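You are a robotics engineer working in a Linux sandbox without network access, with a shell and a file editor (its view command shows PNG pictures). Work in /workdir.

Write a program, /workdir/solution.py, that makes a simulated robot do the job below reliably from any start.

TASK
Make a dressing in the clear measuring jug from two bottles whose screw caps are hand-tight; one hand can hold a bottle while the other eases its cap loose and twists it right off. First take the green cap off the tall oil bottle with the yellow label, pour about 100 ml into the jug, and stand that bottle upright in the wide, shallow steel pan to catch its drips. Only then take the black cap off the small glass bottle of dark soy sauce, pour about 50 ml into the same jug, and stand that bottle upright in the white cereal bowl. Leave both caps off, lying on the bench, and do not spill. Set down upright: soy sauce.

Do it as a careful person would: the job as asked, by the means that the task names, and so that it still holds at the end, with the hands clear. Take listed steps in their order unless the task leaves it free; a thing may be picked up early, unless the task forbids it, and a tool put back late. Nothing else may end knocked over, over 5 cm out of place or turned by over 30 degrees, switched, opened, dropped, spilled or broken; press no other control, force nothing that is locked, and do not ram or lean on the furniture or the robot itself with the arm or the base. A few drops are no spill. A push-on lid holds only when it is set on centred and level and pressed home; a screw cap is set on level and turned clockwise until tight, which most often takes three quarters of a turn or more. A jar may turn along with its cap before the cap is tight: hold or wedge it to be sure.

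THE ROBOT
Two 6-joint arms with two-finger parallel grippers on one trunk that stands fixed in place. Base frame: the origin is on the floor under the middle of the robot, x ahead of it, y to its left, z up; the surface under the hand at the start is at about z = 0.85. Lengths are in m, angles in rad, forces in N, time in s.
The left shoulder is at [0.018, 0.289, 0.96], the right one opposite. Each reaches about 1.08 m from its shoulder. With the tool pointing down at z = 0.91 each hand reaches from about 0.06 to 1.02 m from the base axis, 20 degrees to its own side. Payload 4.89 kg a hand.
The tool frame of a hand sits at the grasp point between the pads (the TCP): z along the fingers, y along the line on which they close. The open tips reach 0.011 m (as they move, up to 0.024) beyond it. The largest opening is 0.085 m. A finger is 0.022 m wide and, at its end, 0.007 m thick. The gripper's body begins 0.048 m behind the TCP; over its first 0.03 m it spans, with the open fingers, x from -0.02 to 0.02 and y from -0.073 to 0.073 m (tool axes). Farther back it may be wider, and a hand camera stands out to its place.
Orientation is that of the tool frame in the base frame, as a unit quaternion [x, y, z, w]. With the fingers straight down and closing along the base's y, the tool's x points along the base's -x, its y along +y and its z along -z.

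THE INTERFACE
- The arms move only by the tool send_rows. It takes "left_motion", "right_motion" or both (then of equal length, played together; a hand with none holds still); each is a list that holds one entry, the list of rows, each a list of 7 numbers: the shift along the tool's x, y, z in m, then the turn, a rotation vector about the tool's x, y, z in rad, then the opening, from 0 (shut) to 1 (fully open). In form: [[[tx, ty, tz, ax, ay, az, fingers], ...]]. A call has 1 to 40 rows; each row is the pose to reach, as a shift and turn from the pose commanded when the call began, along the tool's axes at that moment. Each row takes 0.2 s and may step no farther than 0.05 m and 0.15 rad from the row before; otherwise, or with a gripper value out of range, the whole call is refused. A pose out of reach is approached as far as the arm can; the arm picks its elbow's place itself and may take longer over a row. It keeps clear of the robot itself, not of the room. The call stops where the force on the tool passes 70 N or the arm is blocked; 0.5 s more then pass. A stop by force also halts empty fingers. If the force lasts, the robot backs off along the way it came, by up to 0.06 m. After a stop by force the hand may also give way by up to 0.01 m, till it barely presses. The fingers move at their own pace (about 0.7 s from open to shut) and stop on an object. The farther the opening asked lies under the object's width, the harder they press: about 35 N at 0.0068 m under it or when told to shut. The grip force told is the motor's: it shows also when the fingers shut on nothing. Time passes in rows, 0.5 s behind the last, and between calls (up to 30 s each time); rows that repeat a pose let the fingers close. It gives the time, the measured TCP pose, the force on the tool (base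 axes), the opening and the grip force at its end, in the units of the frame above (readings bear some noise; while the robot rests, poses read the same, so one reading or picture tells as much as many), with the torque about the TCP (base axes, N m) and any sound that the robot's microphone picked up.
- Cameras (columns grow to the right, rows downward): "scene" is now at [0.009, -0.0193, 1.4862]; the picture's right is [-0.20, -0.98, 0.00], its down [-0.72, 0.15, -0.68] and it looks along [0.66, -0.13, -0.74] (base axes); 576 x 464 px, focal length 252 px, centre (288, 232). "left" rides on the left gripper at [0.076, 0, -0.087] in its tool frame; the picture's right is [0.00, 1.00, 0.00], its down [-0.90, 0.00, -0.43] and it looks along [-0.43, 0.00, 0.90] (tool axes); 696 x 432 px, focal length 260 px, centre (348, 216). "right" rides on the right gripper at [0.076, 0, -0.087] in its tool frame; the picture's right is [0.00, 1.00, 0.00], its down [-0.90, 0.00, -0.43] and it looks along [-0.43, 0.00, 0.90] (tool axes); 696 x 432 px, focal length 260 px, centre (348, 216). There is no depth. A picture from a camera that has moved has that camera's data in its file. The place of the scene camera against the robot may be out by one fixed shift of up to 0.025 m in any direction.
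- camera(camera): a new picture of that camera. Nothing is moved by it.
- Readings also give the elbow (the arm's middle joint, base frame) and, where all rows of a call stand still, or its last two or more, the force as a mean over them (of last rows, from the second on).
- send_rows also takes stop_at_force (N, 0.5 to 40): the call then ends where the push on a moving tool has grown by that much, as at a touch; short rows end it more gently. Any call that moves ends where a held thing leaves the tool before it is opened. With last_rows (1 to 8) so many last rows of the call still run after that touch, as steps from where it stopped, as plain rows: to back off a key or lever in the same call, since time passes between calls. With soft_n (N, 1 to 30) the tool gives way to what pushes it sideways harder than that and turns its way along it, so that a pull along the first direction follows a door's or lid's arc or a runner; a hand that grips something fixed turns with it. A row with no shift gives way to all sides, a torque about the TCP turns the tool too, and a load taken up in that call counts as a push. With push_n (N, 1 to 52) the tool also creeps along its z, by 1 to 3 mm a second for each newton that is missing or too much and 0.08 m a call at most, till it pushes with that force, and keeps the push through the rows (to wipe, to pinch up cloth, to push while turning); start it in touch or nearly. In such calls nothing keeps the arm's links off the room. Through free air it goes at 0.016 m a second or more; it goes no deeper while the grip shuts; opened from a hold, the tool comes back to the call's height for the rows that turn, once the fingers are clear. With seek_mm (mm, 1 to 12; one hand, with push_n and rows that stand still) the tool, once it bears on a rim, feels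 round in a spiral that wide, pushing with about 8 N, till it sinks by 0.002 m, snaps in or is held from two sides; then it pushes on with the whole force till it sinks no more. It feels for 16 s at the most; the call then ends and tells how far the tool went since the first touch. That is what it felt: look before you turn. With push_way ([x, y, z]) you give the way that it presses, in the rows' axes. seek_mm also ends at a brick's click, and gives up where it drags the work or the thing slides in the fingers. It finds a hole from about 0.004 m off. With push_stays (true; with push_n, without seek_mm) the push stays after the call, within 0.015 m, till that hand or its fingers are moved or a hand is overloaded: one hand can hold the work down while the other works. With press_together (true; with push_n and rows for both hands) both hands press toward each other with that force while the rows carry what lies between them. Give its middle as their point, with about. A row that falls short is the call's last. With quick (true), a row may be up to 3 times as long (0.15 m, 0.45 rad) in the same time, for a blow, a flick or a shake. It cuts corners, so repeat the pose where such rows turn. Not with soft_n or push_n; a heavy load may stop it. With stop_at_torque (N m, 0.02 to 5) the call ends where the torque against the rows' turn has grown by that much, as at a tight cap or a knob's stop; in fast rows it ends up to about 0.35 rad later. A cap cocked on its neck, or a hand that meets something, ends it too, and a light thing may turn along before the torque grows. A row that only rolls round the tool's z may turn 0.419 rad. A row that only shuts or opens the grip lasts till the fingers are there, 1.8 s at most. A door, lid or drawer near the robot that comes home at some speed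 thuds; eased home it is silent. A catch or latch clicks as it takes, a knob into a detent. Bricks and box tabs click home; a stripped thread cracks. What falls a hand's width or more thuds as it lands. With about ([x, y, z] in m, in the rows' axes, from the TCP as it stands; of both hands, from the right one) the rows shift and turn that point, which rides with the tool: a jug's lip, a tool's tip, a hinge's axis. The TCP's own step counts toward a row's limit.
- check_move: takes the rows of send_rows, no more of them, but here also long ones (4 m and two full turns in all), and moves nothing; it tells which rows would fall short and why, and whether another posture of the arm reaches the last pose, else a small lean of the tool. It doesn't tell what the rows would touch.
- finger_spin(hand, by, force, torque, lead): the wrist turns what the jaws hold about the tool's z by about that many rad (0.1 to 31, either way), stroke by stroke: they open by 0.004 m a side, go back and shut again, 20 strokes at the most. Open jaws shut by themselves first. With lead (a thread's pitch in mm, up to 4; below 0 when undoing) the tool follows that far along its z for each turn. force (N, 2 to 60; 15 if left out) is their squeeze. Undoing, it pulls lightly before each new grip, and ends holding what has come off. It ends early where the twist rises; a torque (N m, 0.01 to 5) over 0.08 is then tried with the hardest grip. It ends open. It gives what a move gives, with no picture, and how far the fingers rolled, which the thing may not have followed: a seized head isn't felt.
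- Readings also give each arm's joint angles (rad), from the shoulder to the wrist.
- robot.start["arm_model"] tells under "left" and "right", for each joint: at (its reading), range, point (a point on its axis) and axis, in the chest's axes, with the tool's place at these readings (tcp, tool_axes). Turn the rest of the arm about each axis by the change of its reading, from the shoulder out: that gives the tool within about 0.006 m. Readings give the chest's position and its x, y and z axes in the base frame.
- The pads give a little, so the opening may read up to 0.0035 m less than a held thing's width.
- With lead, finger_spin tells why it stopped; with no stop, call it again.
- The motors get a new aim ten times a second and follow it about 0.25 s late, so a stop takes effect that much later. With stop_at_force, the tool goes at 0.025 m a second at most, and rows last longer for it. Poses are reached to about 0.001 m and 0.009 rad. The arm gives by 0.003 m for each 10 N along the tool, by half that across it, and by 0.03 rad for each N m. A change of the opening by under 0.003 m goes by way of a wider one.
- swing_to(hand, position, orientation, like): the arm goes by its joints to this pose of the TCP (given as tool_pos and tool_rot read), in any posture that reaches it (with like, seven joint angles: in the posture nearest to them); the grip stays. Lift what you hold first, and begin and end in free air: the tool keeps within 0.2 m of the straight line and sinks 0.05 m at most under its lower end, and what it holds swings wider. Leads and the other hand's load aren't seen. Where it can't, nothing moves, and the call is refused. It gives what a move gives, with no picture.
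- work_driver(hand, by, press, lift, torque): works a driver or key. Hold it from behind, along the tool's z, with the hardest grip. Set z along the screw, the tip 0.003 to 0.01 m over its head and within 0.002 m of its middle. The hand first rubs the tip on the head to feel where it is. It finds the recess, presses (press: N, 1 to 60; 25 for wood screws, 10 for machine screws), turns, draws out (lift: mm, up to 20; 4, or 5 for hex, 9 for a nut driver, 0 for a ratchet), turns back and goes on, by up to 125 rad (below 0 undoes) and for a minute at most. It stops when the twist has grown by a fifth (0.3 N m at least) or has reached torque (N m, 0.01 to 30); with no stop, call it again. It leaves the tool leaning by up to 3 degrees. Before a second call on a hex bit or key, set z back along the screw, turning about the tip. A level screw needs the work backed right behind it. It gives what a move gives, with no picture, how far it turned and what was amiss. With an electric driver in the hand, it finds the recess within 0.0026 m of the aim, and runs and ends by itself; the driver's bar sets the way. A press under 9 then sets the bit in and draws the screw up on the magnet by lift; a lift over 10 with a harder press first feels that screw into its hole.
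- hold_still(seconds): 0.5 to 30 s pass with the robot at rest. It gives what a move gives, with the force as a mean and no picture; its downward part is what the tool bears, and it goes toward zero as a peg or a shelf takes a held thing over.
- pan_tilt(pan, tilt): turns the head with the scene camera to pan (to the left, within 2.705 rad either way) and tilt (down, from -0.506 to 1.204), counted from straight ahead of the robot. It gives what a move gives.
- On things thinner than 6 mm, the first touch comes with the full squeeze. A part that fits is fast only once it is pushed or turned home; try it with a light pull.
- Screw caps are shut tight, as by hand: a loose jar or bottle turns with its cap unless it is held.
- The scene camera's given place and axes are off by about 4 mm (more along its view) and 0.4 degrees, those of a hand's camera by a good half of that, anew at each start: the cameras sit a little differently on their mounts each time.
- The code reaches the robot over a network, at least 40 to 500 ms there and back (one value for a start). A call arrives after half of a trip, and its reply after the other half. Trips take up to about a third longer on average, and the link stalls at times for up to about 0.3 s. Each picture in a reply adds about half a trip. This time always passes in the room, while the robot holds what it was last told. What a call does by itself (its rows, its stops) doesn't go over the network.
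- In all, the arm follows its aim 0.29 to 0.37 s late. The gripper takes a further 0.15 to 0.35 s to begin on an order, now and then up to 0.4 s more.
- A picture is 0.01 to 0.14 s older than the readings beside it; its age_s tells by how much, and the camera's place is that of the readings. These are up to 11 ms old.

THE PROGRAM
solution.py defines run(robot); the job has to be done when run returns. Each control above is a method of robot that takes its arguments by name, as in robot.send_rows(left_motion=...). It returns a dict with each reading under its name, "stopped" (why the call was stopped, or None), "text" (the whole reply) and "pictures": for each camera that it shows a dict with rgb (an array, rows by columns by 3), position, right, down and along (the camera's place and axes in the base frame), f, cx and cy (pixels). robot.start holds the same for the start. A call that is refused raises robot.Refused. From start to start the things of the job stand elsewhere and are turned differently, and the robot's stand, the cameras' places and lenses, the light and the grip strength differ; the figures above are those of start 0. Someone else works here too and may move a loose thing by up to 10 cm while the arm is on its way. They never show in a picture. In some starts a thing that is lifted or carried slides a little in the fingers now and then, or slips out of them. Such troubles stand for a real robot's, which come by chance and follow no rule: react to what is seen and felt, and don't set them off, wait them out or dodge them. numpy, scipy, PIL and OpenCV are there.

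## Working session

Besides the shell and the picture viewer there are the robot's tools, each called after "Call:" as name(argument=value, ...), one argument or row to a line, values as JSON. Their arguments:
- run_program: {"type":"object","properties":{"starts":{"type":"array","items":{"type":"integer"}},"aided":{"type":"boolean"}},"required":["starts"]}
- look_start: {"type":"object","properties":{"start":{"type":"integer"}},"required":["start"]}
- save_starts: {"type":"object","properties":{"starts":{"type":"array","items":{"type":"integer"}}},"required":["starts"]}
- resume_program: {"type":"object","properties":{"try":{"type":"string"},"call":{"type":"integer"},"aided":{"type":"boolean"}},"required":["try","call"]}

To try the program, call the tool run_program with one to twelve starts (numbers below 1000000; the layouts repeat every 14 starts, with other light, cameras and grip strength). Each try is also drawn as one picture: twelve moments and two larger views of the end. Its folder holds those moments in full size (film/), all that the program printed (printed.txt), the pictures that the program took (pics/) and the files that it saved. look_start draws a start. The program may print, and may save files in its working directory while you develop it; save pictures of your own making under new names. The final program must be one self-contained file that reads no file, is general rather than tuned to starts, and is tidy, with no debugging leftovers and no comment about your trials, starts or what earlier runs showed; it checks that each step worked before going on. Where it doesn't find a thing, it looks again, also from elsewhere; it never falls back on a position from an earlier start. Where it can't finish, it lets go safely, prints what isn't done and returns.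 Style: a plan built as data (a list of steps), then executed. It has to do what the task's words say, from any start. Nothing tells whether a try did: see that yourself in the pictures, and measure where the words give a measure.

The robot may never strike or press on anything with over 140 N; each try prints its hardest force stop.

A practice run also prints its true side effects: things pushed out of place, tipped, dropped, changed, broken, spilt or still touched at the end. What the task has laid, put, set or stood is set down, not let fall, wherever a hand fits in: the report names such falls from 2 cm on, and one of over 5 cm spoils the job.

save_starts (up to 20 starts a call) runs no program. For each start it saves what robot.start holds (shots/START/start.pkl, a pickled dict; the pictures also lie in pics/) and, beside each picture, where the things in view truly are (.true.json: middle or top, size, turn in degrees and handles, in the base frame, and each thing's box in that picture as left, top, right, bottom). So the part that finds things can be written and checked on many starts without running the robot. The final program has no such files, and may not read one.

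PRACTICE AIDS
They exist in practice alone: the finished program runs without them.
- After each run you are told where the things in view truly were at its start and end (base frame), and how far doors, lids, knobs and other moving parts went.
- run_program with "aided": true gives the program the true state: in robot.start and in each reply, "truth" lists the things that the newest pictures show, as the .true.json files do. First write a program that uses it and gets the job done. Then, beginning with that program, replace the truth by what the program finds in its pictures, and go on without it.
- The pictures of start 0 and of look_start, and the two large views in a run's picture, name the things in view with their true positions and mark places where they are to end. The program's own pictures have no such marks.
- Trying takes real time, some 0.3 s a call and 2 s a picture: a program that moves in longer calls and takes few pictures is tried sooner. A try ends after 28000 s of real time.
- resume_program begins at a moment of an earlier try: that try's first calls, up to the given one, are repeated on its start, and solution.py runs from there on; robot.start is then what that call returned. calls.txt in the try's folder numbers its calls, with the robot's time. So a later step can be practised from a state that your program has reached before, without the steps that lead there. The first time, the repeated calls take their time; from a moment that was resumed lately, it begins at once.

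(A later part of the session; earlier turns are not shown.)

```bash
cd /workdir; cat src/e_scene.py; cat dev/debug.py; cat dev/build.sh
```

```text
# ---------------------------------------------------------------- the things and the room between them


@dataclass(frozen=True)
class Bottle:
    name: str
    title: str
    square: bool
    width: float
    profile: tuple          # (height, radius) of balls that cover it
    mouth: float            # height of the open mouth
    neck_width: float
    cap_top: float
    cap_width: float
    grip_height: float
    dip: float              # how far the holding hand points down
    most_slide: float       # after sliding down farther in the hand it is gripped anew
    density: float          # g per ml
    ml_per_degree: float
    ease: float             # ml a second that run out with 1 ml standing over the lip
    first_tilt: float       # degrees; nothing runs out yet, even of a somewhat fuller bottle

    @property
    def cap(self):
        return self.name + " cap"

    @property
    def shape(self):
        """Balls that cover it, from the middle of its foot."""
        rim = [(*((0.54 * self.width - 0.01) * heading(a))[:2], 0.01, 0.012) for a in np.arange(8) * np.pi / 4]
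        return np.array([(0, 0, height, radius) for height, radius in self.profile] + rim)


OIL = Bottle(name="oil", title="oil bottle", square=True, width=0.078,
             profile=((0.04, 0.048), (0.075, 0.048), (0.11, 0.048), (0.145, 0.048), (0.175, 0.046), (0.21, 0.034),
                      (0.238, 0.021), (0.262, 0.018)),
             mouth=0.273, neck_width=0.03, cap_top=0.276, cap_width=0.037,
             grip_height=0.118, dip=math.radians(4), most_slide=0.025,
             density=0.92, ml_per_degree=45.0, ease=0.009, first_tilt=68.0)
SOY = Bottle(name="soy", title="soy sauce bottle", square=False, width=0.046,
             profile=((0.022, 0.025), (0.045, 0.025), (0.068, 0.025), (0.09, 0.024), (0.115, 0.019), (0.137, 0.014),
                      (0.155, 0.014), (0.173, 0.014)),
             mouth=0.183, neck_width=0.022, cap_top=0.186, cap_width=0.028,
             grip_height=0.085, dip=math.radians(12), most_slide=0.016,
             density=1.15, ml_per_degree=9.0, ease=0.1, first_tilt=77.0)

# Upright posts (radius, height) that cover each thing where it stands.
POSTS = {
    "oil": ((0.046, 0.2), (0.034, 0.232), (0.021, 0.282)),
    "soy": ((0.024, 0.118), (0.015, 0.19)),
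    "jug": ((0.062, 0.146),),
    "pan": ((0.094, 0.049),),
    "bowl": ((0.077, 0.068),),
    "oil cap": ((0.02, 0.025),),
    "soy cap": ((0.016, 0.025),),
}
FLOORS = {"pan": 0.004, "bowl": 0.008}
JUG_RIM = 0.145
CAP_HEIGHT = 0.018
LOW = 0.012                 # a bottle that hangs by its top is carried this high over the bench
LEANS = (0.0, 0.25, 0.45, 0.65)
ROOMY, SNUG, TIGHT = 0.03, 0.018, 0.008


@dataclass
class Load:
    """What a hand holds."""
    name: str
    width: float
    shape: np.ndarray       # balls that cover it, in its own axes
    grip: np.ndarray        # its pose in the tool's axes when it was gripped
    slide: float = 0.0      # how far it has slid down since
    first_sag: float = None

    @property
    def seat(self):
        """Its pose in the tool's axes."""
        return self.grip @ pose(-UP * self.slide, np.eye(3))

    @property
    def balls(self):
        return placed(self.seat, self.shape)[0]

    def standing(self, place, yaw, height=0.0):
        """The tool pose at which it stands upright at a place."""
        return upright(place, yaw, height) @ np.linalg.inv(self.seat)


def side_grip(bottle, place, yaw):
    return pose(at(place, bottle.grip_height), from_side(yaw, bottle.dip))


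def top_grip(place, top, yaw, lean=0.0):
    """The pose in which the fingertips lie round a cap or neck that ends at the height top."""
    return backed(pose(at(place, top - CAP_HEIGHT / 2), from_above(yaw, lean)), 0.013)


def facing(place):
    """The heading from the right shoulder to a place."""
    return bearing(place[:2] - SHOULDER[:2] * [1, -1])


def quarter(angle):
    """An angle brought within an eighth of a turn of zero by quarter turns."""
    return (angle + np.pi / 4) % (np.pi / 2) - np.pi / 4


class Scene:
    """Where the things stand that no hand holds, and how much room the arms have among them."""

    def __init__(self):
        self.places = {}
        self.turns = {}
        self.clutter = None
        self.random = np.random.default_rng(0)
        self.last_way = {"left": [], "right": []}

    def posts(self, ignore=()):
        posts = [(*place, radius, BENCH + height) for name, place in self.places.items() if name not in ignore
                 for radius, height in POSTS[name]]
        if "jug" in self.turns and "jug" not in ignore:
            handle = heading(self.turns["jug"])[:2]
            posts += [(*(self.places["jug"] + reach * handle), radius, BENCH + JUG_RIM)
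                      for reach, radius in ((0.08, 0.022), (-0.052, 0.026))]
        return posts

    def floor(self, place):
        """The height over the bench at which a thing stands at a place."""
        return max(floor if np.linalg.norm(place - self.places.get(dish, np.inf)) < 0.035 else 0.0
                   for dish, floor in FLOORS.items())

    def room(self, hand, poses, gap=FULL_GAP, load=None, ignore=(), others=None, wrist=None):
        """For each pose, the least distance of the arm and its load from all else; -1 if out of reach."""
        joints, balls = posture(hand, poses, gap, wrist)
        rooms = [(balls[..., 2] - balls[..., 3]).min(axis=1) - BENCH, body_gap(balls) - 0.04, joint_gap(joints)]
        if load:
            balls = np.hstack([balls, placed(poses, load.balls)])
        rooms.append(post_gap(balls, self.posts(ignore)))
        if self.clutter:
            rooms.append(self.clutter.gap(balls))
        if others is not None:
            rooms.append(ball_gap(balls, others) - 0.012)
        return np.nan_to_num(np.min(rooms, axis=0), nan=-1.0)

    def way_points(self, hand, start, goal, count, loaded):
        """Poses through which a way might lead: over and behind both ends, and strewn round them."""
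        points = [shifted(backed(end, back), UP * rise) for end in (start, goal) for back in (0, 0.06)
                  for rise in (0, 0.03, 0.06, 0.1, 0.15, 0.2, 0.27)][1:] + ([] if loaded else self.last_way[hand])
        strewn = blend(start, goal, self.random.uniform(0, 1, count))
        spread = self.random.uniform(0.2, 1, (count, 1))
        strewn[:, :2, 3] += spread * self.random.uniform(-0.3, 0.3, (count, 2))
        strewn[:, 2, 3] = self.random.uniform(min(start[2, 3], goal[2, 3], 1.15), 1.38, count)
        spin = spread * self.random.uniform(-1, 1, (count, 1)) * (np.pi if hand == "right" else 1.3)
        strewn[:, :3, :3] = Rotation.from_rotvec(spin * UP).as_matrix() @ strewn[:, :3, :3]
        return np.vstack([points, strewn])

    def route(self, hand, start, goal, **limits):
        """Corner poses of a short way, low with a load, that keeps its distance from everything."""
        ends, loaded = self.room(hand, [start, goal], **limits), bool(limits.get("load"))

        def clear(poses, wanted):
            for end, room in zip((start, goal), ends):
                away = np.linalg.norm(poses[:, :3, 3] - end[:3, 3], axis=1)
                wanted = np.minimum(wanted, room - 0.003 + 0.25 * np.maximum(away - 0.03, 0))
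            return self.room(hand, poses, **limits) > np.maximum(wanted, -0.5)

        def blocked(first, second, wanted):
            poses = along([first, second], 0.02, 0.1)
            joints = posture(hand, [first, *poses], wrist=limits.get("wrist"))[0]
            return poses[~(clear(poses, wanted) & (abs(np.diff(joints, axis=0)).max(axis=1) < 0.4)), :3, 3]

        if ends[1] > 0 and not len(blocked(start, goal, ROOMY)):
            return [goal]
        for wanted in (ROOMY, SNUG, TIGHT) if ends[1] > 0 else ():
            points = self.way_points(hand, start, goal, 400, loaded)
            points = np.vstack([[start, goal], points[clear(points, wanted)][:150]])
            joints = posture(hand, points, wrist=limits.get("wrist"))[0]
            high = np.maximum(points[:, 2, 3] - max(start[2, 3], goal[2, 3]), 0) * (4 if loaded else 0)
            costs = cdist(points[:, :3, 3], points[:, :3, 3]) * (1 + high + high[:, None])
            costs = np.nan_to_num(costs + 0.1 * cdist(joints, joints, "chebyshev") ** 2 + 0.06, nan=np.inf)
            corners = shortest_way(points[:, :3, 3], costs, lambda a, b: blocked(points[a], points[b], wanted))
            if corners:
                self.last_way[hand] = list(points[corners])
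                return self.last_way[hand]
        raise Failed(f"the {hand} hand has no clear way")

    def side_room(self, grips, ignore, further=()):
        """The room of the left hand that comes to, or leaves, each of the side grips."""
        room = np.full(len(grips), np.inf)
        for back, rise in ((0, 0), (0.09, 0), (0.09, 0.07), (0, 0.1), *further):
            poses = np.array(grips)
            poses[:, :3, 3] += rise * UP - back * poses[:, :3, 2]
            fit = room > 0
            if fit.any():
                room[fit] = np.minimum(room[fit], self.room("left", poses[fit], ignore=ignore))
        return room

    def top_room(self, grips, bottle, left):
        """The room of the right hand that comes to, or leaves, each of the grips on a bottle's top."""
        grips, others = np.reshape(grips, (-1, 4, 4)), posture("left", left, bottle.width)[1][0]
        return np.min([self.room("right", [backed(grip, back) for grip in grips], bottle.cap_width + 0.036,
                                 ignore=[bottle.name], others=others) for back in (0.0, 0.06)], axis=0)

    def work_spots(self, bottle):
        """Places and headings at which the left hand can hold the bottle under the right, the best first."""
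        here = self.places[bottle.name]
        yaws = np.radians(np.arange(-100, 21, 10))
        own = self.turns[bottle.name] + np.arange(-4, 4) * np.pi / 2 if bottle.square else yaws
        options = [(here, yaw) for yaw in own if -2 < yaw < 0.6]
        options += [(np.array([x, y]), yaw) for x in np.arange(0.33, 0.67, 0.03)
                    for y in np.arange(-0.22, 0.3, 0.03) for yaw in yaws]
        grips = np.array([side_grip(bottle, place, yaw) for place, yaw in options])
        tops = np.array([top_grip(place, bottle.cap_top, yaw) for place, yaw in options])
        shapes = placed([upright(place, 0) for place, _ in options], bottle.shape)
        room = np.min([self.side_room(grips, [bottle.name], [(0.12, 0.15), (0.16, 0.28)]),
                       self.room("right", [backed(top, 0.06) for top in tops], ignore=[bottle.name]),
                       post_gap(shapes, self.posts([bottle.name])), self.clutter.gap(shapes)], axis=0)
        fit = np.flatnonzero(room > TIGHT)
        hands = pair_gap(posture("left", grips[fit], bottle.width)[1], posture("right", tops[fit])[1][:, 17:])
        moved = np.linalg.norm([options[k][0] - here for k in fit], axis=-1)
        merit = np.minimum(room[fit], 0.045) + np.minimum(hands, 0.035) - 0.04 * moved + 0.012 * (moved == 0)
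        return [options[k] for k in fit[np.argsort(-merit)]]

    def hand_over(self, bottle, top, start, left):
        """How the right hand brings a bottle to the left: its grip, the bottle's pose on arrival, the left's heading."""
        own = bearing(start[:3, 0])
        for spot, yaw in self.work_spots(bottle)[:20]:
            spins = quarter(yaw - own) + np.array([0, -0.5, 0.5]) * np.pi if bottle.square else (0, -0.4, -0.8, -1.2)
            ends = [start] if np.allclose(spot, start[:2, 3]) else [upright(spot, own + spin, LOW) for spin in spins]
            grip = side_grip(bottle, spot, yaw)
            with suppress(Failed):
                pinch, end = self.carrying(bottle, top, start, ends, left, grip)
                right = posture("right", end @ np.linalg.inv(start) @ pinch, bottle.cap_width)[1][0]
                self.route("left", left, backed(grip, 0.085), ignore=[bottle.name],
                           others=np.vstack([right, placed(end, bottle.shape)[0]]))
                return pinch, end, yaw
        raise Failed(f"there is no room to hold the {bottle.title}")

    def carrying(self, bottle, top, start, ends, left_now, left_then):
        """The right hand's grip on a bottle's top, and the best of the poses (ends) to carry the bottle to."""
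        leans, offs = np.array(list(itertools.product(LEANS, np.arange(-2.0, 1.3, 0.4)))).T
        place = start[:2, 3]
        grips = np.array([top_grip(place, top, facing(place) + off, lean) for lean, off in zip(leans, offs)])
        goals = (np.array(ends) @ np.linalg.inv(start))[:, None] @ grips
        room = np.minimum(self.top_room(grips, bottle, left_now),
                          self.top_room(goals, bottle, left_then).reshape(len(ends), -1))
        merit = np.minimum(room, 0.022) - 0.02 * leans - 0.001 * (abs(offs) + np.arange(len(ends))[:, None])
        end, grip = np.unravel_index(np.where(room > TIGHT, merit, -np.inf).argmax(), room.shape)
        if room[end, grip] <= TIGHT:
            raise Failed(f"the {bottle.title} is out of reach")
        return grips[grip], ends[end]

    def dish_grip(self, load, dish):
        """The pose in which the left hand stands its load in the dish and gets away, and its room."""
        yaws = np.radians(np.arange(-120, 51, 3))
        grips = [load.standing(self.places[dish], yaw, FLOORS[dish]) for yaw in yaws]
        room = self.side_room(grips, [dish])
        natural = bearing(self.places[dish] - SHOULDER[:2])
        best = int((np.minimum(room, 0.05) - 0.01 * abs(yaws - natural)).argmax())
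        return grips[best], room[best]

    def free_spot(self, hand, here, yaws, **limits):
        """The pose in which a hand stands its load on a free part of the bench, not beyond the jug or a dish."""
        spots = np.array(list(itertools.product(np.arange(0.35, 0.66, 0.025), np.arange(-0.45, 0.3, 0.025))))
        apart = lambda points, names: np.min([np.linalg.norm(points - self.places[name], axis=-1) - POSTS[name][0][0]
                                              for name in names], axis=0)
        passing = apart(np.linspace(here, spots, 9)[2:], ["jug", *FLOORS]).min(axis=0)
        merit = (0.3 * np.minimum(apart(spots, self.places), 0.06) + np.minimum(passing, 0.04)
                 - 0.1 * np.linalg.norm(spots - here, axis=1))
        poses = np.array([limits["load"].standing(spot, yaw) for yaw in yaws for spot in spots])
        room = self.room(hand, [shifted(end, UP * 0.035) for end in poses], **limits)
        if hand == "left":
            over = [top_grip(spot, 0.25, yaw) for yaw in yaws for spot in spots]
            room = np.min([room, self.side_room(poses, ()), self.room("right", over)], axis=0)
        return poses[(np.minimum(room, 0.035) + np.tile(merit, len(yaws)) - (room < TIGHT)).argmax()]

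    def viewpoints(self, name, start, others):
        """Poses from which the right camera has a good view of a thing, the best first."""
        place, posts = self.places[name], POSTS[name]
        middle = at(place, 0.6 * posts[-1][1])
        marks = np.array([at(place + radius * heading(angle)[:2], height) for angle in np.arange(8) * np.pi / 4
                          for radius, height in ((0.75 * posts[0][0], 0.0), *posts)])
        poses, rays, merits = [], [], []
        for yaw, slant, far in itertools.product(np.radians(np.arange(-90, 151, 30)), (0.0, 0.25, 0.5, 0.75, 0.95),
                                                 (0.28, 0.36, 0.46, 0.58, 0.7)):
            sight = math.sin(slant) * heading(yaw) - math.cos(slant) * UP
            axes = from_above(yaw, slant - 0.22)
            poses.append(pose(middle - far * sight - axes @ CAMERA_AT, axes))
            rays.append(np.c_[middle - np.linspace(0.06, far, 14)[:, None] * sight, np.zeros(14)])
            merits.append(-0.5 * far - 0.1 * slant - 0.02 * abs(yaw - 0.5)
                          - 0.1 * np.linalg.norm(poses[-1][:3, 3] - start[:3, 3]))
        fit = (self.room("right", poses, others=others) > 0.04) & (np.array(poses)[:, 2, 3] > BENCH + 0.22)
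        poses, rays, merits = (np.array(values)[fit] for values in (poses, rays, merits))
        if not fit.any():
            return poses
        merits += 3 * np.minimum(np.minimum(post_gap(rays, self.posts([name])), self.clutter.gap(rays)), 0.02)
        merits -= [0.8 * hidden_share(ray[-1, :3], marks, others) for ray in rays]
        return poses[np.argsort(-merits)]

    def pouring(self, bottle, load):
        """A function from tilt in degrees to the tool pose that keeps the bottle's lip over the jug."""
        tilts = np.arange(0.0, 116.0, 5.0)
        lifts = np.arange(0.03, 0.24, 0.01)
        first = np.flatnonzero(tilts >= bottle.first_tilt)[0]
        aside = 0.008 + (0.1 + bottle.width) * np.clip(1 - tilts / (bottle.first_tilt - 15), 0, 1)
        jug, best = self.places["jug"], (-np.inf, None)
        for yaw, side in itertools.product(np.radians(np.arange(-90, 11, 10)), (1, -1)):

            def tool(tilt, lift, yaw=yaw, side=side):
                axes = turn(UP, yaw) @ turn([side, 0, 0], math.radians(tilt))
                lip = at(jug, JUG_RIM + lift) - np.interp(tilt, tilts, aside) * side * heading(yaw - np.pi / 2)
                foot = lip - axes @ [0, -side * bottle.neck_width / 2, bottle.mouth]
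                return pose(foot, axes) @ np.linalg.inv(load.seat)

            poses = np.repeat([[tool(tilt, 0)] for tilt in tilts], len(lifts), axis=1)
            poses[..., 2, 3] += lifts
            held = placed(poses, load.balls)
            room = np.minimum(self.room("left", poses, bottle.width, load),
                              (held[..., 2] - held[..., 3]).min(axis=1) - BENCH - 0.01)
            fits = (room > SNUG).reshape(len(tilts), -1)
            needed = np.maximum.accumulate(lifts[fits.argmax(axis=1)][::-1])[::-1]
            merit = -needed[first + 2:].mean() - 0.3 * needed[first] - 0.01 * abs(yaw + 0.6) - 0.02 * (side < 0)
            if merit > best[0] and fits[np.arange(len(tilts)), np.searchsorted(lifts, needed)].all():
                best = (merit, lambda tilt, tool=tool, needed=needed: tool(tilt, np.interp(tilt, tilts, needed)))
        if best[1] is None:
            raise Failed("there is no room to pour")
        return best[1]


def shortest_way(nodes, costs, blocked):
    """The cheapest chain of nodes from 0 (left out) to 1 with no blocked leg, or None.

    Legs are tested only when they come up; those that pass near a blocked place grow dearer.
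    """
    proven, lengths = set(), cdist(nodes, nodes)
    for _ in range(200):
        before = dijkstra(costs, indices=0, return_predecessors=True)[1]
        if before[1] < 0:
            break
        chain = [1]
        while chain[0]:
            chain.insert(0, before[chain[0]])
        for leg in zip(chain, chain[1:]):
            places = () if leg in proven else blocked(*leg)
            if len(places):
                away = np.linalg.norm(nodes - places[len(places) // 2], axis=1)
                costs[away + away[:, None] < np.hypot(lengths, 0.06)] += 0.02
                costs[leg] = np.inf
                break
            proven.add(leg)
        else:
            return chain[1:]
    return None




# ======== practice-only logging ========
import pickle as _pk, time as _time, builtins as _b
_LOG=open('log.txt','w'); _T={}; _S={'n':0,'clock':0,'views':[],'dose':[],'aided':False}
def _log(*a): _b.print('%6.1f #%d'%(_S['clock'],_S['n']),*a,file=_LOG,flush=True)
def print(*a): _b.print(*a); _log('PRINT',*a)
def _truth(things):
    for t in things or []:
        _S['aided']=True
        n=t['name']; c=np.array(t.get('centre',t.get('top',[0,0,0])),float); k=None
        if n=='sunflower oil bottle': k='oil'
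        if n=='soy sauce bottle': k='soy'
        if n=='measuring jug': k='jug'; a=np.radians(t['yaw']); c[:2]-=0.0125*np.array([np.cos(a),np.sin(a)])
        if n=='shallow pan': k='pan'
        if n=='bowl': k='bowl'
        if n=='used noodle cup': k='cup'
        if n=='lid': k='oilcap' if max(t['size'][:2])>0.033 else 'soycap'
        if k:
            touched=_S.setdefault('touched',{}).get(k[:3],-1)
            if k in _T and 'cap' not in k and touched<_T[k][3] and np.linalg.norm(_T[k][0]-c)>0.004: _log('   TRUTH MOVED',k,_T[k][0].round(3),_T[k][1],'seen',_T[k][3],'->',c.round(3),t.get('yaw'),t.get('tilt'))
            _T[k]=(c,t.get('yaw'),t.get('tilt'),_S['n'])
class _Spy:
    def __init__(s,r): s._r=r; s.start=r.start; s.Refused=r.Refused; _truth(r.start.get('truth')); s.last=dict(r.start)
    def __getattr__(s,name):
        f=getattr(s._r,name)
        def call(**kw):
            try: r=f(**kw)
            except Exception as e: _log('   REFUSED',name,e); raise
            _S['n']+=1; _S['clock']=r.get('clock',_S['clock']); s.last.update(r); rig=_S['job'].rig
            for h in('left','right'):
                if rig.held[h]: _S.setdefault('touched',{})[rig.held[h].name[:3]]=_S['n']
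            if name=='camera':
                _truth(r.get('truth'))
                for h in('left','right'):
                    held=rig.held[h]; k=held and held.name.replace(' ','')
                    if k in _T and _T[k][3]==_S['n']:
                        P=rig.pose(h); v=((_T[k][0]-P[:3,3])@P[:3,:3])*1000; key=(h,k)
                        if _S.get('inhand',{}).get(key) is None or abs(_S['inhand'][key]-v).max()>1.9:
                            _S.setdefault('inhand',{})[key]=v
                            _log('   inhand',h,k,v.round(0),'tilt',_T[k][2],'model %.0f'%np.degrees(np.arccos(min(1,(P@held.seat)[2,2]))),'gap',rig.gap(h),'z %.3f'%P[2,3])
            if name not in('camera','hold_still') and (r.get('stopped') or name=='finger_spin'):
                h=kw.get('hand') or ('left' if 'left_motion' in kw else 'right')
                _log('   stop',name,h,r[h+'_tool_pos'],r[h+'_force'],r[h+'_finger_gap'],str(r['stopped']).replace('the force on the tool changed by as much as was asked','TOUCH')[:130].split('; the commanded')[0],r.get('fingers rolled',''))
            for l in r.get('text','').split('\n'):
                if l and not l.startswith(('left','right','chest','head','clock','stopped','fingers rolled','strokes','hardest','stops so','taken')): _log('   text:',l[:150])
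            return r
        return call
def _wrap(cls,name,after=None,before=None):
    f=getattr(cls,name) if cls else globals()[name]
    def g(*a,**k):
        if before: before(*a,**k)
        t=_time.process_time(); r=f(*a,**k); _S['cpu']=_time.process_time()-t
        if after:
            q=after(r,*a,**k)
            if q is not None: r=q
        return r
    setattr(cls,name,g) if cls else globals().__setitem__(name,g)
    return g
def _loc(r,views,name,*a,**k):
    t=_T.get(name.replace('open ','').replace(' ',''))
    _log('   locate',name,len(views),r[0].round(3),'%.2f'%r[1],'err',None if t is None else ((r[0]-t[0][:2])*1000).round(1),'%.1fs'%_S['cpu'])
    _S['views'].append((name,[v._id for v in views],a,k,r,dict(_T)))
    if _TRUST and ' ' in name and t is not None and t[2] is not None and t[2]<8: return t[0][:2].copy(),0.9
_wrap(None,'locate',_loc)
_wrap(None,'flats_turn',lambda r,*a:_log('   flats %.0f'%np.degrees(r),'oil' in _T and _T['oil'][1] is not None and 'err %.0f'%((np.degrees(r)-_T['oil'][1]+45)%90-45)))
_wrap(None,'handle_turn',lambda r,*a:_log('   handle %.0f'%np.degrees(r),'jug' in _T and 'err %.0f'%((np.degrees(r)-_T['jug'][1]+180)%360-180)))
def _view(r,self,picture,hidden=(),*a,**k):
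    self._id=_S['n']; _pk.dump((picture,hidden,dict(_T)),open('v%03d.pkl'%_S['n'],'wb'))
_wrap(View,'__init__',_view)
_wrap(Job,'__init__',lambda r,self,*a:_S.__setitem__('job',self))
_wrap(Scene,'hand_over',lambda r,s,b,*a,**k:_log('   spot',r[1][:3,3].round(3),'%.0f'%np.degrees(r[2]),'lean %.0f'%np.degrees(np.arccos(min(1,-r[0][2,2]))),'%.1fs'%_S['cpu']))
_wrap(None,'sag',lambda r,*a:_log('   sag %.0f'%(1000*r)))
_wrap(Job,'set_down',lambda r,s,h:_log('   down',s.rig.held[h].name,s.rig.where(h)[:3,3].round(3),'slide %.0f'%(1000*s.rig.held[h].slide)))
_wrap(Scene,'dish_grip',lambda r,*a,**k:_log('   dish %.0f room %.3f'%(np.degrees(bearing(r[0][:3,2])),r[1])))
_wrap(Scene,'route',lambda r,s,h,a,b,**k:_log('   route',h,b[:3,3].round(3),len(r),'top %.2f'%max(c[2,3] for c in r),'room %.3f'%s.room(h,along([a]+r,.025,.12),**k).min(),'%.1fs'%_S['cpu']))
_wrap(Rig,'fingers',lambda r,s,h,g:_log('   fingers',h,round(g,3),r,s.state[h+'_gripper_force'],s.state[h+'_force']))
def _weigh(r,s,tilt,clock,seconds,weight):
    _S['dose'].append((s.newton_per_ml,tilt,clock,seconds,weight)); _log('   dose %.2f %.0fs %.2f -> %.1f'%(tilt,seconds,weight,s.amount()))
_wrap(Dose,'weigh',_weigh)
def _snap(rig,cam):
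    """aided: an extra picture for the truth"""
    if _S['aided']: rig.robot.camera(camera=cam)
_wrap(Job,'hold',lambda r,s,h,*a:(_S.setdefault('inhand',{}).clear(),_snap(s.rig,h))[1])
_wrap(Job,'carry',lambda r,s,*a:_snap(s.rig,'right'))
for _n in('recover','set_aside','give_up','stand_from_above','search'): _wrap(Job,_n,before=lambda s,*a,_n=_n,**k:_log('  >',_n))
_TRUST=False
_run=run
def run(robot):
    for i,st in enumerate(PLAN):
        PLAN[i]=Step(st.title,(lambda job,*a,st=st:(_log('STEP',st.title),st.action(job,*a))[1]),st.arguments,st.vital)
    try: _run(_Spy(robot))
    finally: _pk.dump((_S['views'],_S['dose']),open('dbg.pkl','wb')); _log('END')
#!/bin/sh
cd /workdir; cat src/[a-z]_*.py > solution.py
[ "$1" = final ] || cat dev/debug.py >> solution.py
python3 -m py_compile solution.py && rm -rf __pycache__
```

Call:
run_program(
  starts=[26,27,28,29,30,31,32,33,34,35,36,38],
  aided=true,
)

```text
start 26: the program ran to its end; ended at 1123 s after 297 calls; force stops 0; side effects: none; picture: runs/013_start26/film.png
truly, at the start (base frame, m): sunflower oil bottle middle [0.5, 0.021, 0.986], turned -110.0 degrees; measuring jug middle [0.48, -0.145, 0.922], turned -90.0 degrees; shallow pan top [0.93, 0.191, 0.854], turned 56.0 degrees; soy sauce bottle middle [0.342, 0.157, 0.941], turned -76.0 degrees; bowl top [0.643, -0.205, 0.858], turned -171.0 degrees; lid middle [0.5, 0.021, 1.117], turned -110.0 degrees; lid middle [0.342, 0.157, 1.027], turned -76.0 degrees; cereal bowl middle [0.643, -0.205, 0.884], turned -171.0 degrees
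truly, at the end (base frame, m): sunflower oil bottle middle [0.93, 0.188, 0.99], turned -92.0 degrees; measuring jug middle [0.48, -0.145, 0.922], turned -90.0 degrees; shallow pan top [0.93, 0.191, 0.854], turned 56.0 degrees; soy sauce bottle middle [0.645, -0.213, 0.949], turned -162.0 degrees; bowl top [0.643, -0.205, 0.858], turned -171.0 degrees; spray bottle trigger middle [0.87, 0.536, 1.075], turned to -0.0 degrees (shut 0.0, open 20.0); used noodle cup middle [0.57, 0.41, 0.902], turned -90.0 degrees
truly, parts that move: spray bottle trigger turns from 0 (shut) to 20 (open) degrees: -0 at the start, -0 to -0 on the way, -0 at the end; kettle lid turns from 0 (shut) to 82 (open) degrees: -0 at the start, -0 to -0 on the way, -0 at the end; rice cooker heat dial turns from 210 (shut) to 0 (open) degrees: 210 at the start, 210 to 210 on the way, 210 at the end; left stock cupboard door turns from 0 (shut) to 108 (open) degrees: 0 at the start, 0 to 0 on the way, 0 at the end; kitchen scale tare button slides from 0 (shut) to 2 (open) mm: -0 at the start, -0 to -0 on the way, -0 at the end; kettle switch turns from 0 (shut) to 14 (open) degrees: 0 at the start, 0 to 0 on the way, 0 at the end
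poured about 99 ml from the oil bottle
poured about 50 ml from the soy sauce bottle
the dressing is made

start 27: the program ran to its end; ended at 1037 s after 285 calls; force stops 0; side effects: none; picture: runs/013_start27/film.png
truly, at the start (base frame, m): sunflower oil bottle middle [0.488, 0.087, 0.986], turned -60.0 degrees; measuring jug middle [0.46, -0.149, 0.922], turned -79.0 degrees; shallow pan top [0.907, 0.059, 0.854], turned -106.0 degrees; soy sauce bottle middle [0.428, 0.209, 0.941], turned 51.0 degrees; bowl top [0.644, -0.284, 0.858], turned -88.0 degrees; lid middle [0.488, 0.087, 1.117], turned -60.0 degrees; lid middle [0.428, 0.209, 1.027], turned 51.0 degrees
truly, at the end (base frame, m): sunflower oil bottle middle [0.908, 0.055, 0.99], turned -28.0 degrees; measuring jug middle [0.46, -0.149, 0.922], turned -79.0 degrees; shallow pan top [0.907, 0.059, 0.854], turned -106.0 degrees; soy sauce bottle middle [0.646, -0.284, 0.949], turned -39.0 degrees; bowl top [0.644, -0.284, 0.858], turned -88.0 degrees; spray bottle trigger middle [0.87, 0.486, 1.075], turned to -0.0 degrees (shut 0.0, open 20.0); used noodle cup middle [0.57, 0.36, 0.902], turned -90.0 degrees
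truly, parts that move: kettle lid turns from 0 (shut) to 82 (open) degrees: -0 at the start, -0 to -0 on the way, -0 at the end; rice cooker heat dial turns from 210 (shut) to 0 (open) degrees: 210 at the start, 210 to 210 on the way, 210 at the end; spray bottle trigger turns from 0 (shut) to 20 (open) degrees: -0 at the start, -0 to -0 on the way, -0 at the end; kitchen scale tare button slides from 0 (shut) to 2 (open) mm: -0 at the start, -0 to -0 on the way, -0 at the end; dial turns from 0 (shut) to 355 (open) degrees: 0 at the start, 0 to 0 on the way, 0 at the end; kettle switch turns from 0 (shut) to 14 (open) degrees: 0 at the start, 0 to 0 on the way, 0 at the end
poured about 98 ml from the oil bottle
poured about 48 ml from the soy sauce bottle
the dressing is made

start 28: the program ran to its end; ended at 1174 s after 323 calls; force stops 0; side effects: none; picture: runs/013_start28/film.png
truly, at the start (base frame, m): sunflower oil bottle middle [0.569, -0.087, 0.986], turned 86.0 degrees; measuring jug middle [0.47, -0.26, 0.922], turned -83.0 degrees; shallow pan top [0.78, 0.045, 0.854], turned -88.0 degrees; soy sauce bottle middle [0.553, 0.14, 0.941], turned 24.0 degrees; bowl top [0.642, -0.261, 0.858], turned 179.0 degrees; lid middle [0.569, -0.087, 1.117], turned 86.0 degrees; lid middle [0.553, 0.14, 1.027], turned 24.0 degrees
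truly, at the end (base frame, m): sunflower oil bottle middle [0.778, 0.053, 0.99], turned 118.0 degrees; measuring jug middle [0.47, -0.26, 0.922], turned -83.0 degrees; soy sauce bottle middle [0.64, -0.258, 0.949], turned -45.0 degrees; bowl top [0.642, -0.261, 0.858], turned 179.0 degrees; spray bottle trigger middle [0.87, 0.436, 1.075], turned to -0.0 degrees (shut 0.0, open 20.0); used noodle cup middle [0.57, 0.31, 0.902], turned -90.0 degrees; lid middle [0.502, -0.451, 0.859], turned 91.0 degrees; kitchen scale tare button middle [0.574, 0.425, 0.869], slid to -0.0 (shut 0.0, open 0.002); kitchen scale middle [0.66, 0.48, 0.859], turned -90.0 degrees
truly, parts that move: microwave power dial turns from 0 (shut) to 180 (open) degrees: 180 at the start, 180 to 180 on the way, 180 at the end; rice cooker heat dial turns from 210 (shut) to 0 (open) degrees: 210 at the start, 210 to 210 on the way, 210 at the end; spray bottle trigger turns from 0 (shut) to 20 (open) degrees: -0 at the start, -0 to -0 on the way, -0 at the end; kitchen scale tare button slides from 0 (shut) to 2 (open) mm: -0 at the start, -0 to -0 on the way, -0 at the end; kettle switch turns from 0 (shut) to 14 (open) degrees: 0 at the start, 0 to 0 on the way, 0 at the end; kettle lid turns from 0 (shut) to 82 (open) degrees: -0 at the start, -0 to -0 on the way, -0 at the end; dial turns from 0 (shut) to 355 (open) degrees: 0 at the start, 0 to 0 on the way, 0 at the end
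poured about 97 ml from the oil bottle
poured about 48 ml from the soy sauce bottle
the dressing is made

start 29: the program ran to its end; ended at 1113 s after 289 calls; force stops 0; side effects: none; picture: runs/013_start29/film.png
truly, at the start (base frame, m): sunflower oil bottle middle [0.591, 0.115, 0.986], turned -110.0 degrees; measuring jug middle [0.505, -0.318, 0.922], turned -74.0 degrees; shallow pan top [0.944, 0.115, 0.854], turned 44.0 degrees; soy sauce bottle middle [0.449, 0.171, 0.941], turned -108.0 degrees; bowl top [0.686, -0.267, 0.858], turned 91.0 degrees; lid middle [0.449, 0.171, 1.027], turned -108.0 degrees; lid middle [0.591, 0.115, 1.117], turned -110.0 degrees
truly, at the end (base frame, m): sunflower oil bottle middle [0.94, 0.112, 0.99], turned -106.0 degrees; measuring jug middle [0.505, -0.318, 0.922], turned -74.0 degrees; soy sauce bottle middle [0.68, -0.262, 0.949], turned -168.0 degrees; bowl top [0.686, -0.267, 0.858], turned 91.0 degrees; spray bottle trigger middle [0.92, 0.436, 1.075], turned to -0.0 degrees (shut 0.0, open 20.0); used noodle cup middle [0.62, 0.31, 0.902], turned -90.0 degrees
truly, parts that move: rice cooker heat dial turns from 210 (shut) to 0 (open) degrees: 210 at the start, 210 to 210 on the way, 210 at the end; spray bottle trigger turns from 0 (shut) to 20 (open) degrees: -0 at the start, -0 to -0 on the way, -0 at the end; kitchen scale tare button slides from 0 (shut) to 2 (open) mm: -0 at the start, -0 to -0 on the way, -0 at the end; right stock cupboard door turns from 0 (shut) to 108 (open) degrees: 0 at the start, 0 to 0 on the way, 0 at the end; dial turns from 0 (shut) to 355 (open) degrees: 0 at the start, 0 to 0 on the way, 0 at the end; kettle lid turns from 0 (shut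) to 82 (open) degrees: -0 at the start, -0 to -0 on the way, -0 at the end; kettle switch turns from 0 (shut) to 14 (open) degrees: 0 at the start, 0 to 0 on the way, 0 at the end
poured about 101 ml from the oil bottle
poured about 49 ml from the soy sauce bottle
the dressing is made

start 30: the program ran to its end; ended at 1137 s after 320 calls; force stops 0; side effects: none; picture: runs/013_start30/film.png
truly, at the start (base frame, m): sunflower oil bottle middle [0.536, 0.1, 0.986], turned 109.0 degrees; measuring jug middle [0.535, -0.36, 0.922], turned -7.0 degrees; shallow pan top [0.781, 0.073, 0.854], turned -30.0 degrees; soy sauce bottle middle [0.36, 0.231, 0.941], turned 147.0 degrees; bowl top [0.635, -0.152, 0.858], turned 90.0 degrees; lid middle [0.36, 0.231, 1.027], turned 147.0 degrees; lid middle [0.536, 0.1, 1.117], turned 109.0 degrees; cereal bowl middle [0.635, -0.152, 0.884], turned 90.0 degrees; rice cooker heat dial middle [0.773, -0.27, 0.902], turned to 210.0 degrees (shut 210.0, open 0.0); rice cooker lid middle [0.903, -0.27, 1.065], turned -90.0 degrees; mug middle [0.68, -0.52, 0.897], turned -120.0 degrees
truly, at the end (base frame, m): sunflower oil bottle middle [0.783, 0.065, 0.99], turned 74.0 degrees; measuring jug middle [0.535, -0.36, 0.922], turned -7.0 degrees; shallow pan top [0.781, 0.073, 0.854], turned -30.0 degrees; soy sauce bottle middle [0.638, -0.158, 0.949], turned 102.0 degrees; bowl top [0.635, -0.152, 0.858], turned 90.0 degrees; spray bottle trigger middle [0.87, 0.437, 1.075], turned to -0.0 degrees (shut 0.0, open 20.0); used noodle cup middle [0.57, 0.31, 0.902], turned -90.0 degrees; kitchen scale middle [0.66, 0.48, 0.859], turned -90.0 degrees
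truly, parts that move: rice cooker heat dial turns from 210 (shut) to 0 (open) degrees: 210 at the start, 210 to 210 on the way, 210 at the end; microwave power dial turns from 0 (shut) to 180 (open) degrees: 180 at the start, 180 to 180 on the way, 180 at the end; spray bottle trigger turns from 0 (shut) to 20 (open) degrees: -0 at the start, -0 to -0 on the way, -0 at the end; kitchen scale tare button slides from 0 (shut) to 2 (open) mm: -0 at the start, -0 to -0 on the way, -0 at the end; kettle lid turns from 0 (shut) to 82 (open) degrees: -0 at the start, -0 to -0 on the way, -0 at the end; kettle switch turns from 0 (shut) to 14 (open) degrees: 0 at the start, 0 to 0 on the way, 0 at the end
poured about 102 ml from the oil bottle
poured about 50 ml from the soy sauce bottle
the dressing is made

start 31: the program ran to its end; ended at 1106 s after 304 calls; force stops 0; side effects: none; picture: runs/013_start31/film.png
truly, at the start (base frame, m): sunflower oil bottle middle [0.509, 0.105, 0.986], turned -125.0 degrees; measuring jug middle [0.453, -0.314, 0.922], turned -98.0 degrees; shallow pan top [0.722, 0.079, 0.854], turned 8.0 degrees; soy sauce bottle middle [0.276, 0.145, 0.941], turned -167.0 degrees; bowl top [0.664, -0.245, 0.858], turned -172.0 degrees; lid middle [0.509, 0.105, 1.117], turned -125.0 degrees; lid middle [0.276, 0.145, 1.027], turned -167.0 degrees
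truly, at the end (base frame, m): sunflower oil bottle middle [0.725, 0.073, 0.99], turned -113.0 degrees; measuring jug middle [0.453, -0.314, 0.922], turned -98.0 degrees; shallow pan top [0.722, 0.079, 0.854], turned 8.0 degrees; soy sauce bottle middle [0.663, -0.248, 0.949], turned 179.0 degrees; bowl top [0.664, -0.245, 0.858], turned -172.0 degrees; spray bottle trigger middle [0.87, 0.436, 1.075], turned to -0.0 degrees (shut 0.0, open 20.0); used noodle cup middle [0.57, 0.31, 0.902], turned -90.0 degrees; kitchen scale tare button middle [0.574, 0.425, 0.869], slid to -0.0 (shut 0.0, open 0.002); kitchen scale middle [0.66, 0.48, 0.859], turned -90.0 degrees
truly, parts that move: microwave power dial turns from 0 (shut) to 180 (open) degrees: 180 at the start, 180 to 180 on the way, 180 at the end; rice cooker heat dial turns from 210 (shut) to 0 (open) degrees: 210 at the start, 210 to 210 on the way, 210 at the end; spray bottle trigger turns from 0 (shut) to 20 (open) degrees: -0 at the start, -0 to -0 on the way, -0 at the end; kitchen scale tare button slides from 0 (shut) to 2 (open) mm: -0 at the start, -0 to -0 on the way, -0 at the end; kettle lid turns from 0 (shut) to 82 (open) degrees: -0 at the start, -0 to -0 on the way, -0 at the end; kettle switch turns from 0 (shut) to 14 (open) degrees: 0 at the start, 0 to 0 on the way, 0 at the end
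poured about 96 ml from the oil bottle
poured about 49 ml from the soy sauce bottle
the dressing is made

start 32: the program ran to its end; ended at 1080 s after 300 calls; force stops 0; side effects: none; picture: runs/013_start32/film.png
truly, at the start (base frame, m): sunflower oil bottle middle [0.614, 0.089, 0.986], turned -93.0 degrees; measuring jug middle [0.538, -0.275, 0.922], turned -96.0 degrees; shallow pan top [0.881, 0.24, 0.854], turned 148.0 degrees; soy sauce bottle middle [0.484, 0.339, 0.941], turned 12.0 degrees; bowl top [0.719, -0.277, 0.858], turned -76.0 degrees; lid middle [0.614, 0.089, 1.117], turned -93.0 degrees; lid middle [0.484, 0.339, 1.027], turned 12.0 degrees
truly, at the end (base frame, m): sunflower oil bottle middle [0.885, 0.243, 0.99], turned -91.0 degrees; measuring jug middle [0.538, -0.275, 0.922], turned -96.0 degrees; shallow pan top [0.881, 0.24, 0.854], turned 148.0 degrees; soy sauce bottle middle [0.718, -0.272, 0.949], turned -57.0 degrees; bowl top [0.719, -0.277, 0.858], turned -76.0 degrees; used noodle cup middle [0.62, 0.36, 0.902], turned -90.0 degrees
truly, parts that move: spray bottle trigger turns from 0 (shut) to 20 (open) degrees: -0 at the start, -0 to -0 on the way, -0 at the end; kitchen scale tare button slides from 0 (shut) to 2 (open) mm: -0 at the start, -0 to -0 on the way, -0 at the end; rice cooker heat dial turns from 210 (shut) to 0 (open) degrees: 210 at the start, 210 to 210 on the way, 210 at the end; dial turns from 0 (shut) to 355 (open) degrees: 0 at the start, 0 to 0 on the way, 0 at the end; kettle lid turns from 0 (shut) to 82 (open) degrees: -0 at the start, -0 to -0 on the way, -0 at the end; kettle switch turns from 0 (shut) to 14 (open) degrees: 0 at the start, 0 to 0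 on the way, 0 at the end
poured about 97 ml from the oil bottle
poured about 49 ml from the soy sauce bottle
the dressing is made

start 33: the program ran to its end; ended at 1144 s after 316 calls; force stops 0; side effects: none; picture: runs/013_start33/film.png
truly, at the start (base frame, m): sunflower oil bottle middle [0.48, 0.107, 0.986], turned 80.0 degrees; measuring jug middle [0.446, -0.166, 0.922], turned 177.0 degrees; shallow pan top [0.72, 0.188, 0.854], turned -45.0 degrees; soy sauce bottle middle [0.381, 0.286, 0.941], turned -85.0 degrees; bowl top [0.661, -0.177, 0.858], turned 46.0 degrees; lid middle [0.48, 0.107, 1.117], turned 80.0 degrees; lid middle [0.381, 0.286, 1.027], turned -85.0 degrees
truly, at the end (base frame, m): sunflower oil bottle middle [0.714, 0.178, 0.99], turned 55.0 degrees; measuring jug middle [0.446, -0.166, 0.922], turned 177.0 degrees; soy sauce bottle middle [0.663, -0.18, 0.949], turned -151.0 degrees; bowl top [0.661, -0.177, 0.858], turned 46.0 degrees; spray bottle trigger middle [0.87, 0.536, 1.075], turned to -0.0 degrees (shut 0.0, open 20.0); used noodle cup middle [0.57, 0.41, 0.902], turned -90.0 degrees; lid middle [0.5, -0.451, 0.859], turned 91.0 degrees
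truly, parts that move: spray bottle trigger turns from 0 (shut) to 20 (open) degrees: -0 at the start, -0 to -0 on the way, -0 at the end; kettle lid turns from 0 (shut) to 82 (open) degrees: -0 at the start, -0 to -0 on the way, -0 at the end; rice cooker heat dial turns from 210 (shut) to 0 (open) degrees: 210 at the start, 210 to 210 on the way, 210 at the end; kitchen scale tare button slides from 0 (shut) to 2 (open) mm: -0 at the start, -0 to -0 on the way, -0 at the end; kettle switch turns from 0 (shut) to 14 (open) degrees: 0 at the start, 0 to 0 on the way, 0 at the end
poured about 98 ml from the oil bottle
poured about 48 ml from the soy sauce bottle
the dressing is made

start 34: the program ran to its end; ended at 1133 s after 308 calls; force stops 0; side effects: none; picture: runs/013_start34/film.png
truly, at the start (base frame, m): sunflower oil bottle middle [0.523, 0.018, 0.986], turned -119.0 degrees; measuring jug middle [0.511, -0.147, 0.922], turned -89.0 degrees; shallow pan top [0.92, 0.227, 0.854], turned 174.0 degrees; soy sauce bottle middle [0.489, 0.301, 0.941], turned -35.0 degrees; bowl top [0.683, -0.055, 0.858], turned -86.0 degrees; lid middle [0.523, 0.018, 1.117], turned -119.0 degrees; lid middle [0.489, 0.301, 1.027], turned -35.0 degrees; used noodle cup middle [0.57, 0.41, 0.902], turned -90.0 degrees
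truly, at the end (base frame, m): sunflower oil bottle middle [0.913, 0.22, 0.99], turned -91.0 degrees; measuring jug middle [0.511, -0.147, 0.922], turned -89.0 degrees; soy sauce bottle middle [0.68, -0.054, 0.949], turned -108.0 degrees; bowl top [0.683, -0.055, 0.858], turned -86.0 degrees; spray bottle trigger middle [0.87, 0.536, 1.075], turned to -0.0 degrees (shut 0.0, open 20.0); used noodle cup middle [0.57, 0.41, 0.902], turned -90.0 degrees
truly, parts that move: spray bottle trigger turns from 0 (shut) to 20 (open) degrees: -0 at the start, -0 to -0 on the way, -0 at the end; kettle lid turns from 0 (shut) to 82 (open) degrees: -0 at the start, -0 to -0 on the way, -0 at the end; rice cooker heat dial turns from 210 (shut) to 0 (open) degrees: 210 at the start, 210 to 210 on the way, 210 at the end; left stock cupboard door turns from 0 (shut) to 108 (open) degrees: 0 at the start, 0 to 0 on the way, 0 at the end; dial turns from 0 (shut) to 355 (open) degrees: 0 at the start, 0 to 0 on the way, 0 at the end; kitchen scale tare button slides from 0 (shut) to 2 (open) mm: -0 at the start, -0 to -0 on the way, -0 at the end
poured about 102 ml from the oil bottle
poured about 48 ml from the soy sauce bottle
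the dressing is made

start 35: the program ran to its end; ended at 1094 s after 301 calls; force stops 0; side effects: none; picture: runs/013_start35/film.png
truly, at the start (base frame, m): sunflower oil bottle middle [0.513, 0.04, 0.986], turned 69.0 degrees; measuring jug middle [0.495, -0.193, 0.922], turned -176.0 degrees; shallow pan top [0.798, 0.135, 0.854], turned -41.0 degrees; soy sauce bottle middle [0.346, 0.149, 0.941], turned -128.0 degrees; bowl top [0.716, -0.263, 0.858], turned 135.0 degrees; lid middle [0.346, 0.149, 1.027], turned -128.0 degrees; lid middle [0.513, 0.04, 1.117], turned 69.0 degrees
truly, at the end (base frame, m): sunflower oil bottle middle [0.796, 0.14, 0.99], turned 86.0 degrees; measuring jug middle [0.495, -0.193, 0.922], turned -176.0 degrees; shallow pan top [0.798, 0.135, 0.854], turned -41.0 degrees; soy sauce bottle middle [0.719, -0.263, 0.949], turned 160.0 degrees; bowl top [0.716, -0.263, 0.858], turned 135.0 degrees; spray bottle trigger middle [0.92, 0.487, 1.075], turned to -0.0 degrees (shut 0.0, open 20.0); used noodle cup middle [0.62, 0.36, 0.902], turned -90.0 degrees
truly, parts that move: spray bottle trigger turns from 0 (shut) to 20 (open) degrees: -0 at the start, -0 to -0 on the way, -0 at the end; kitchen scale tare button slides from 0 (shut) to 2 (open) mm: -0 at the start, -0 to -0 on the way, -0 at the end; rice cooker heat dial turns from 210 (shut) to 0 (open) degrees: 210 at the start, 210 to 210 on the way, 210 at the end; kettle lid turns from 0 (shut) to 82 (open) degrees: -0 at the start, -0 to -0 on the way, -0 at the end; kettle switch turns from 0 (shut) to 14 (open) degrees: 0 at the start, 0 to 0 on the way, 0 at the end
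poured about 102 ml from the oil bottle
poured about 50 ml from the soy sauce bottle
the dressing is made

start 36: the program ran to its end; ended at 1068 s after 282 calls; force stops 0; side effects: none; picture: runs/013_start36/film.png
truly, at the start (base frame, m): sunflower oil bottle middle [0.637, 0.172, 0.986], turned 86.0 degrees; measuring jug middle [0.52, -0.19, 0.922], turned -129.0 degrees; shallow pan top [0.935, 0.315, 0.854], turned 19.0 degrees; soy sauce bottle middle [0.398, 0.216, 0.941], turned -143.0 degrees; bowl top [0.72, -0.12, 0.858], turned -90.0 degrees; lid middle [0.398, 0.216, 1.027], turned -143.0 degrees; lid middle [0.637, 0.172, 1.117], turned 86.0 degrees; used noodle cup middle [0.62, 0.41, 0.902], turned -90.0 degrees
truly, at the end (base frame, m): sunflower oil bottle middle [0.94, 0.315, 0.99], turned 139.0 degrees; measuring jug middle [0.52, -0.19, 0.922], turned -129.0 degrees; shallow pan top [0.935, 0.315, 0.854], turned 19.0 degrees; soy sauce bottle middle [0.721, -0.117, 0.949], turned 140.0 degrees; used noodle cup middle [0.62, 0.41, 0.902], turned -90.0 degrees; spray bottle trigger middle [0.92, 0.536, 1.075], turned to -0.0 degrees (shut 0.0, open 20.0)
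truly, parts that move: kettle lid turns from 0 (shut) to 82 (open) degrees: -0 at the start, -0 to -0 on the way, -0 at the end; spray bottle trigger turns from 0 (shut) to 20 (open) degrees: -0 at the start, -0 to -0 on the way, -0 at the end; kitchen scale tare button slides from 0 (shut) to 2 (open) mm: -0 at the start, -0 to -0 on the way, -0 at the end; rice cooker heat dial turns from 210 (shut) to 0 (open) degrees: 210 at the start, 210 to 210 on the way, 210 at the end; right stock cupboard door turns from 0 (shut) to 108 (open) degrees: 0 at the start, 0 to 0 on the way, 0 at the end; dial turns from 0 (shut) to 355 (open) degrees: 0 at the start, 0 to 0 on the way, 0 at the end; kettle switch turns from 0 (shut) to 14 (open) degrees: 0 at the start, 0 to 0 on the way, 0 at the end
poured about 98 ml from the oil bottle
poured about 49 ml from the soy sauce bottle
the dressing is made

start 38: the program ran to its end; ended at 1133 s after 307 calls; force stops 0; side effects: none; picture: runs/013_start38/film.png
truly, at the start (base frame, m): sunflower oil bottle middle [0.522, 0.121, 0.986], turned -107.0 degrees; measuring jug middle [0.472, -0.153, 0.922], turned 50.0 degrees; shallow pan top [0.757, 0.155, 0.854], turned 97.0 degrees; soy sauce bottle middle [0.384, 0.248, 0.941], turned -59.0 degrees; bowl top [0.67, -0.17, 0.858], turned -90.0 degrees; lid middle [0.522, 0.121, 1.117], turned -107.0 degrees; lid middle [0.384, 0.248, 1.027], turned -59.0 degrees
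truly, at the end (base frame, m): sunflower oil bottle middle [0.758, 0.152, 0.99], turned -83.0 degrees; measuring jug middle [0.472, -0.153, 0.922], turned 50.0 degrees; soy sauce bottle middle [0.67, -0.175, 0.949], turned -136.0 degrees; bowl top [0.67, -0.173, 0.858], turned -90.0 degrees; used noodle cup middle [0.57, 0.36, 0.902], turned -90.0 degrees
truly, parts that move: kettle lid turns from 0 (shut) to 82 (open) degrees: -0 at the start, -0 to -0 on the way, -0 at the end; rice cooker heat dial turns from 210 (shut) to 0 (open) degrees: 210 at the start, 210 to 210 on the way, 210 at the end; spray bottle trigger turns from 0 (shut) to 20 (open) degrees: -0 at the start, -0 to -0 on the way, -0 at the end; kitchen scale tare button slides from 0 (shut) to 2 (open) mm: -0 at the start, -0 to -0 on the way, -0 at the end; kettle switch turns from 0 (shut) to 14 (open) degrees: 0 at the start, 0 to 0 on the way, 0 at the end
poured about 100 ml from the oil bottle
poured about 48 ml from the soy sauce bottle
the dressing is made
```

```bash
cd /workdir; for d in runs/013_start*; do echo "== $d"; grep -E "TRUTH MOVED|  >|REFUSED|text:|PRINT" $d/log.txt | cut -c1-190; done
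```

```text
== runs/013_start26
 127.7 #43   > set_aside
 514.4 #126 PRINT poured about 99 ml from the oil bottle
 642.4 #173   > set_aside
 678.9 #186   > set_aside
 698.5 #197   > set_aside
1076.0 #277 PRINT poured about 50 ml from the soy sauce bottle
1123.2 #297 PRINT the dressing is made
== runs/013_start27
 130.0 #43   > set_aside
 509.6 #135 PRINT poured about 98 ml from the oil bottle
 631.6 #183   > set_aside
 990.2 #265 PRINT poured about 48 ml from the soy sauce bottle
1036.9 #285 PRINT the dressing is made
== runs/013_start28
 126.9 #43   > set_aside
 531.8 #139 PRINT poured about 97 ml from the oil bottle
 654.0 #184   > set_aside
1125.3 #303 PRINT poured about 48 ml from the soy sauce bottle
1173.7 #323 PRINT the dressing is made
== runs/013_start29
 135.5 #42   > set_aside
 503.3 #123 PRINT poured about 101 ml from the oil bottle
 641.2 #172   > set_aside
1062.9 #269 PRINT poured about 49 ml from the soy sauce bottle
1112.8 #289 PRINT the dressing is made
== runs/013_start30
 125.8 #44   > set_aside
 513.6 #137 PRINT poured about 102 ml from the oil bottle
 639.0 #183   > set_aside
1088.7 #298 PRINT poured about 50 ml from the soy sauce bottle
1137.3 #320 PRINT the dressing is made
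== runs/013_start31
 126.9 #43   > set_aside
 519.1 #138 PRINT poured about 96 ml from the oil bottle
 660.6 #187   > set_aside
1061.8 #285 PRINT poured about 49 ml from the soy sauce bottle
1105.5 #304 PRINT the dressing is made
== runs/013_start32
 116.5 #39   > set_aside
 485.6 #127 PRINT poured about 97 ml from the oil bottle
 628.4 #182   > set_aside
1033.6 #280 PRINT poured about 49 ml from the soy sauce bottle
1080.4 #300 PRINT the dressing is made
== runs/013_start33
 125.9 #43   > set_aside
 524.6 #129 PRINT poured about 98 ml from the oil bottle
 668.1 #186   > set_aside
1098.1 #296 PRINT poured about 48 ml from the soy sauce bottle
1144.1 #316 PRINT the dressing is made
== runs/013_start34
 132.6 #43   > set_aside
 485.4 #122 PRINT poured about 102 ml from the oil bottle
 635.8 #178   > set_aside
1085.5 #288 PRINT poured about 48 ml from the soy sauce bottle
1133.2 #308 PRINT the dressing is made
== runs/013_start35
 128.6 #43   > set_aside
 518.4 #136 PRINT poured about 102 ml from the oil bottle
 646.2 #185   > set_aside
1028.8 #276 PRINT poured about 50 ml from the soy sauce bottle
1031.8 #277   > set_aside
1043.6 #281   > stand_from_above
1094.0 #301 PRINT the dressing is made
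== runs/013_start36
 143.4 #44   > set_aside
 500.9 #124 PRINT poured about 98 ml from the oil bottle
 646.3 #180   > set_aside
1017.5 #262 PRINT poured about 49 ml from the soy sauce bottle
1067.6 #282 PRINT the dressing is made
== runs/013_start38
 128.2 #44   > set_aside
 481.0 #126 PRINT poured about 100 ml from the oil bottle
 610.8 #175   > set_aside
1083.6 #287 PRINT poured about 48 ml from the soy sauce bottle
1132.5 #307 PRINT the dressing is made
```

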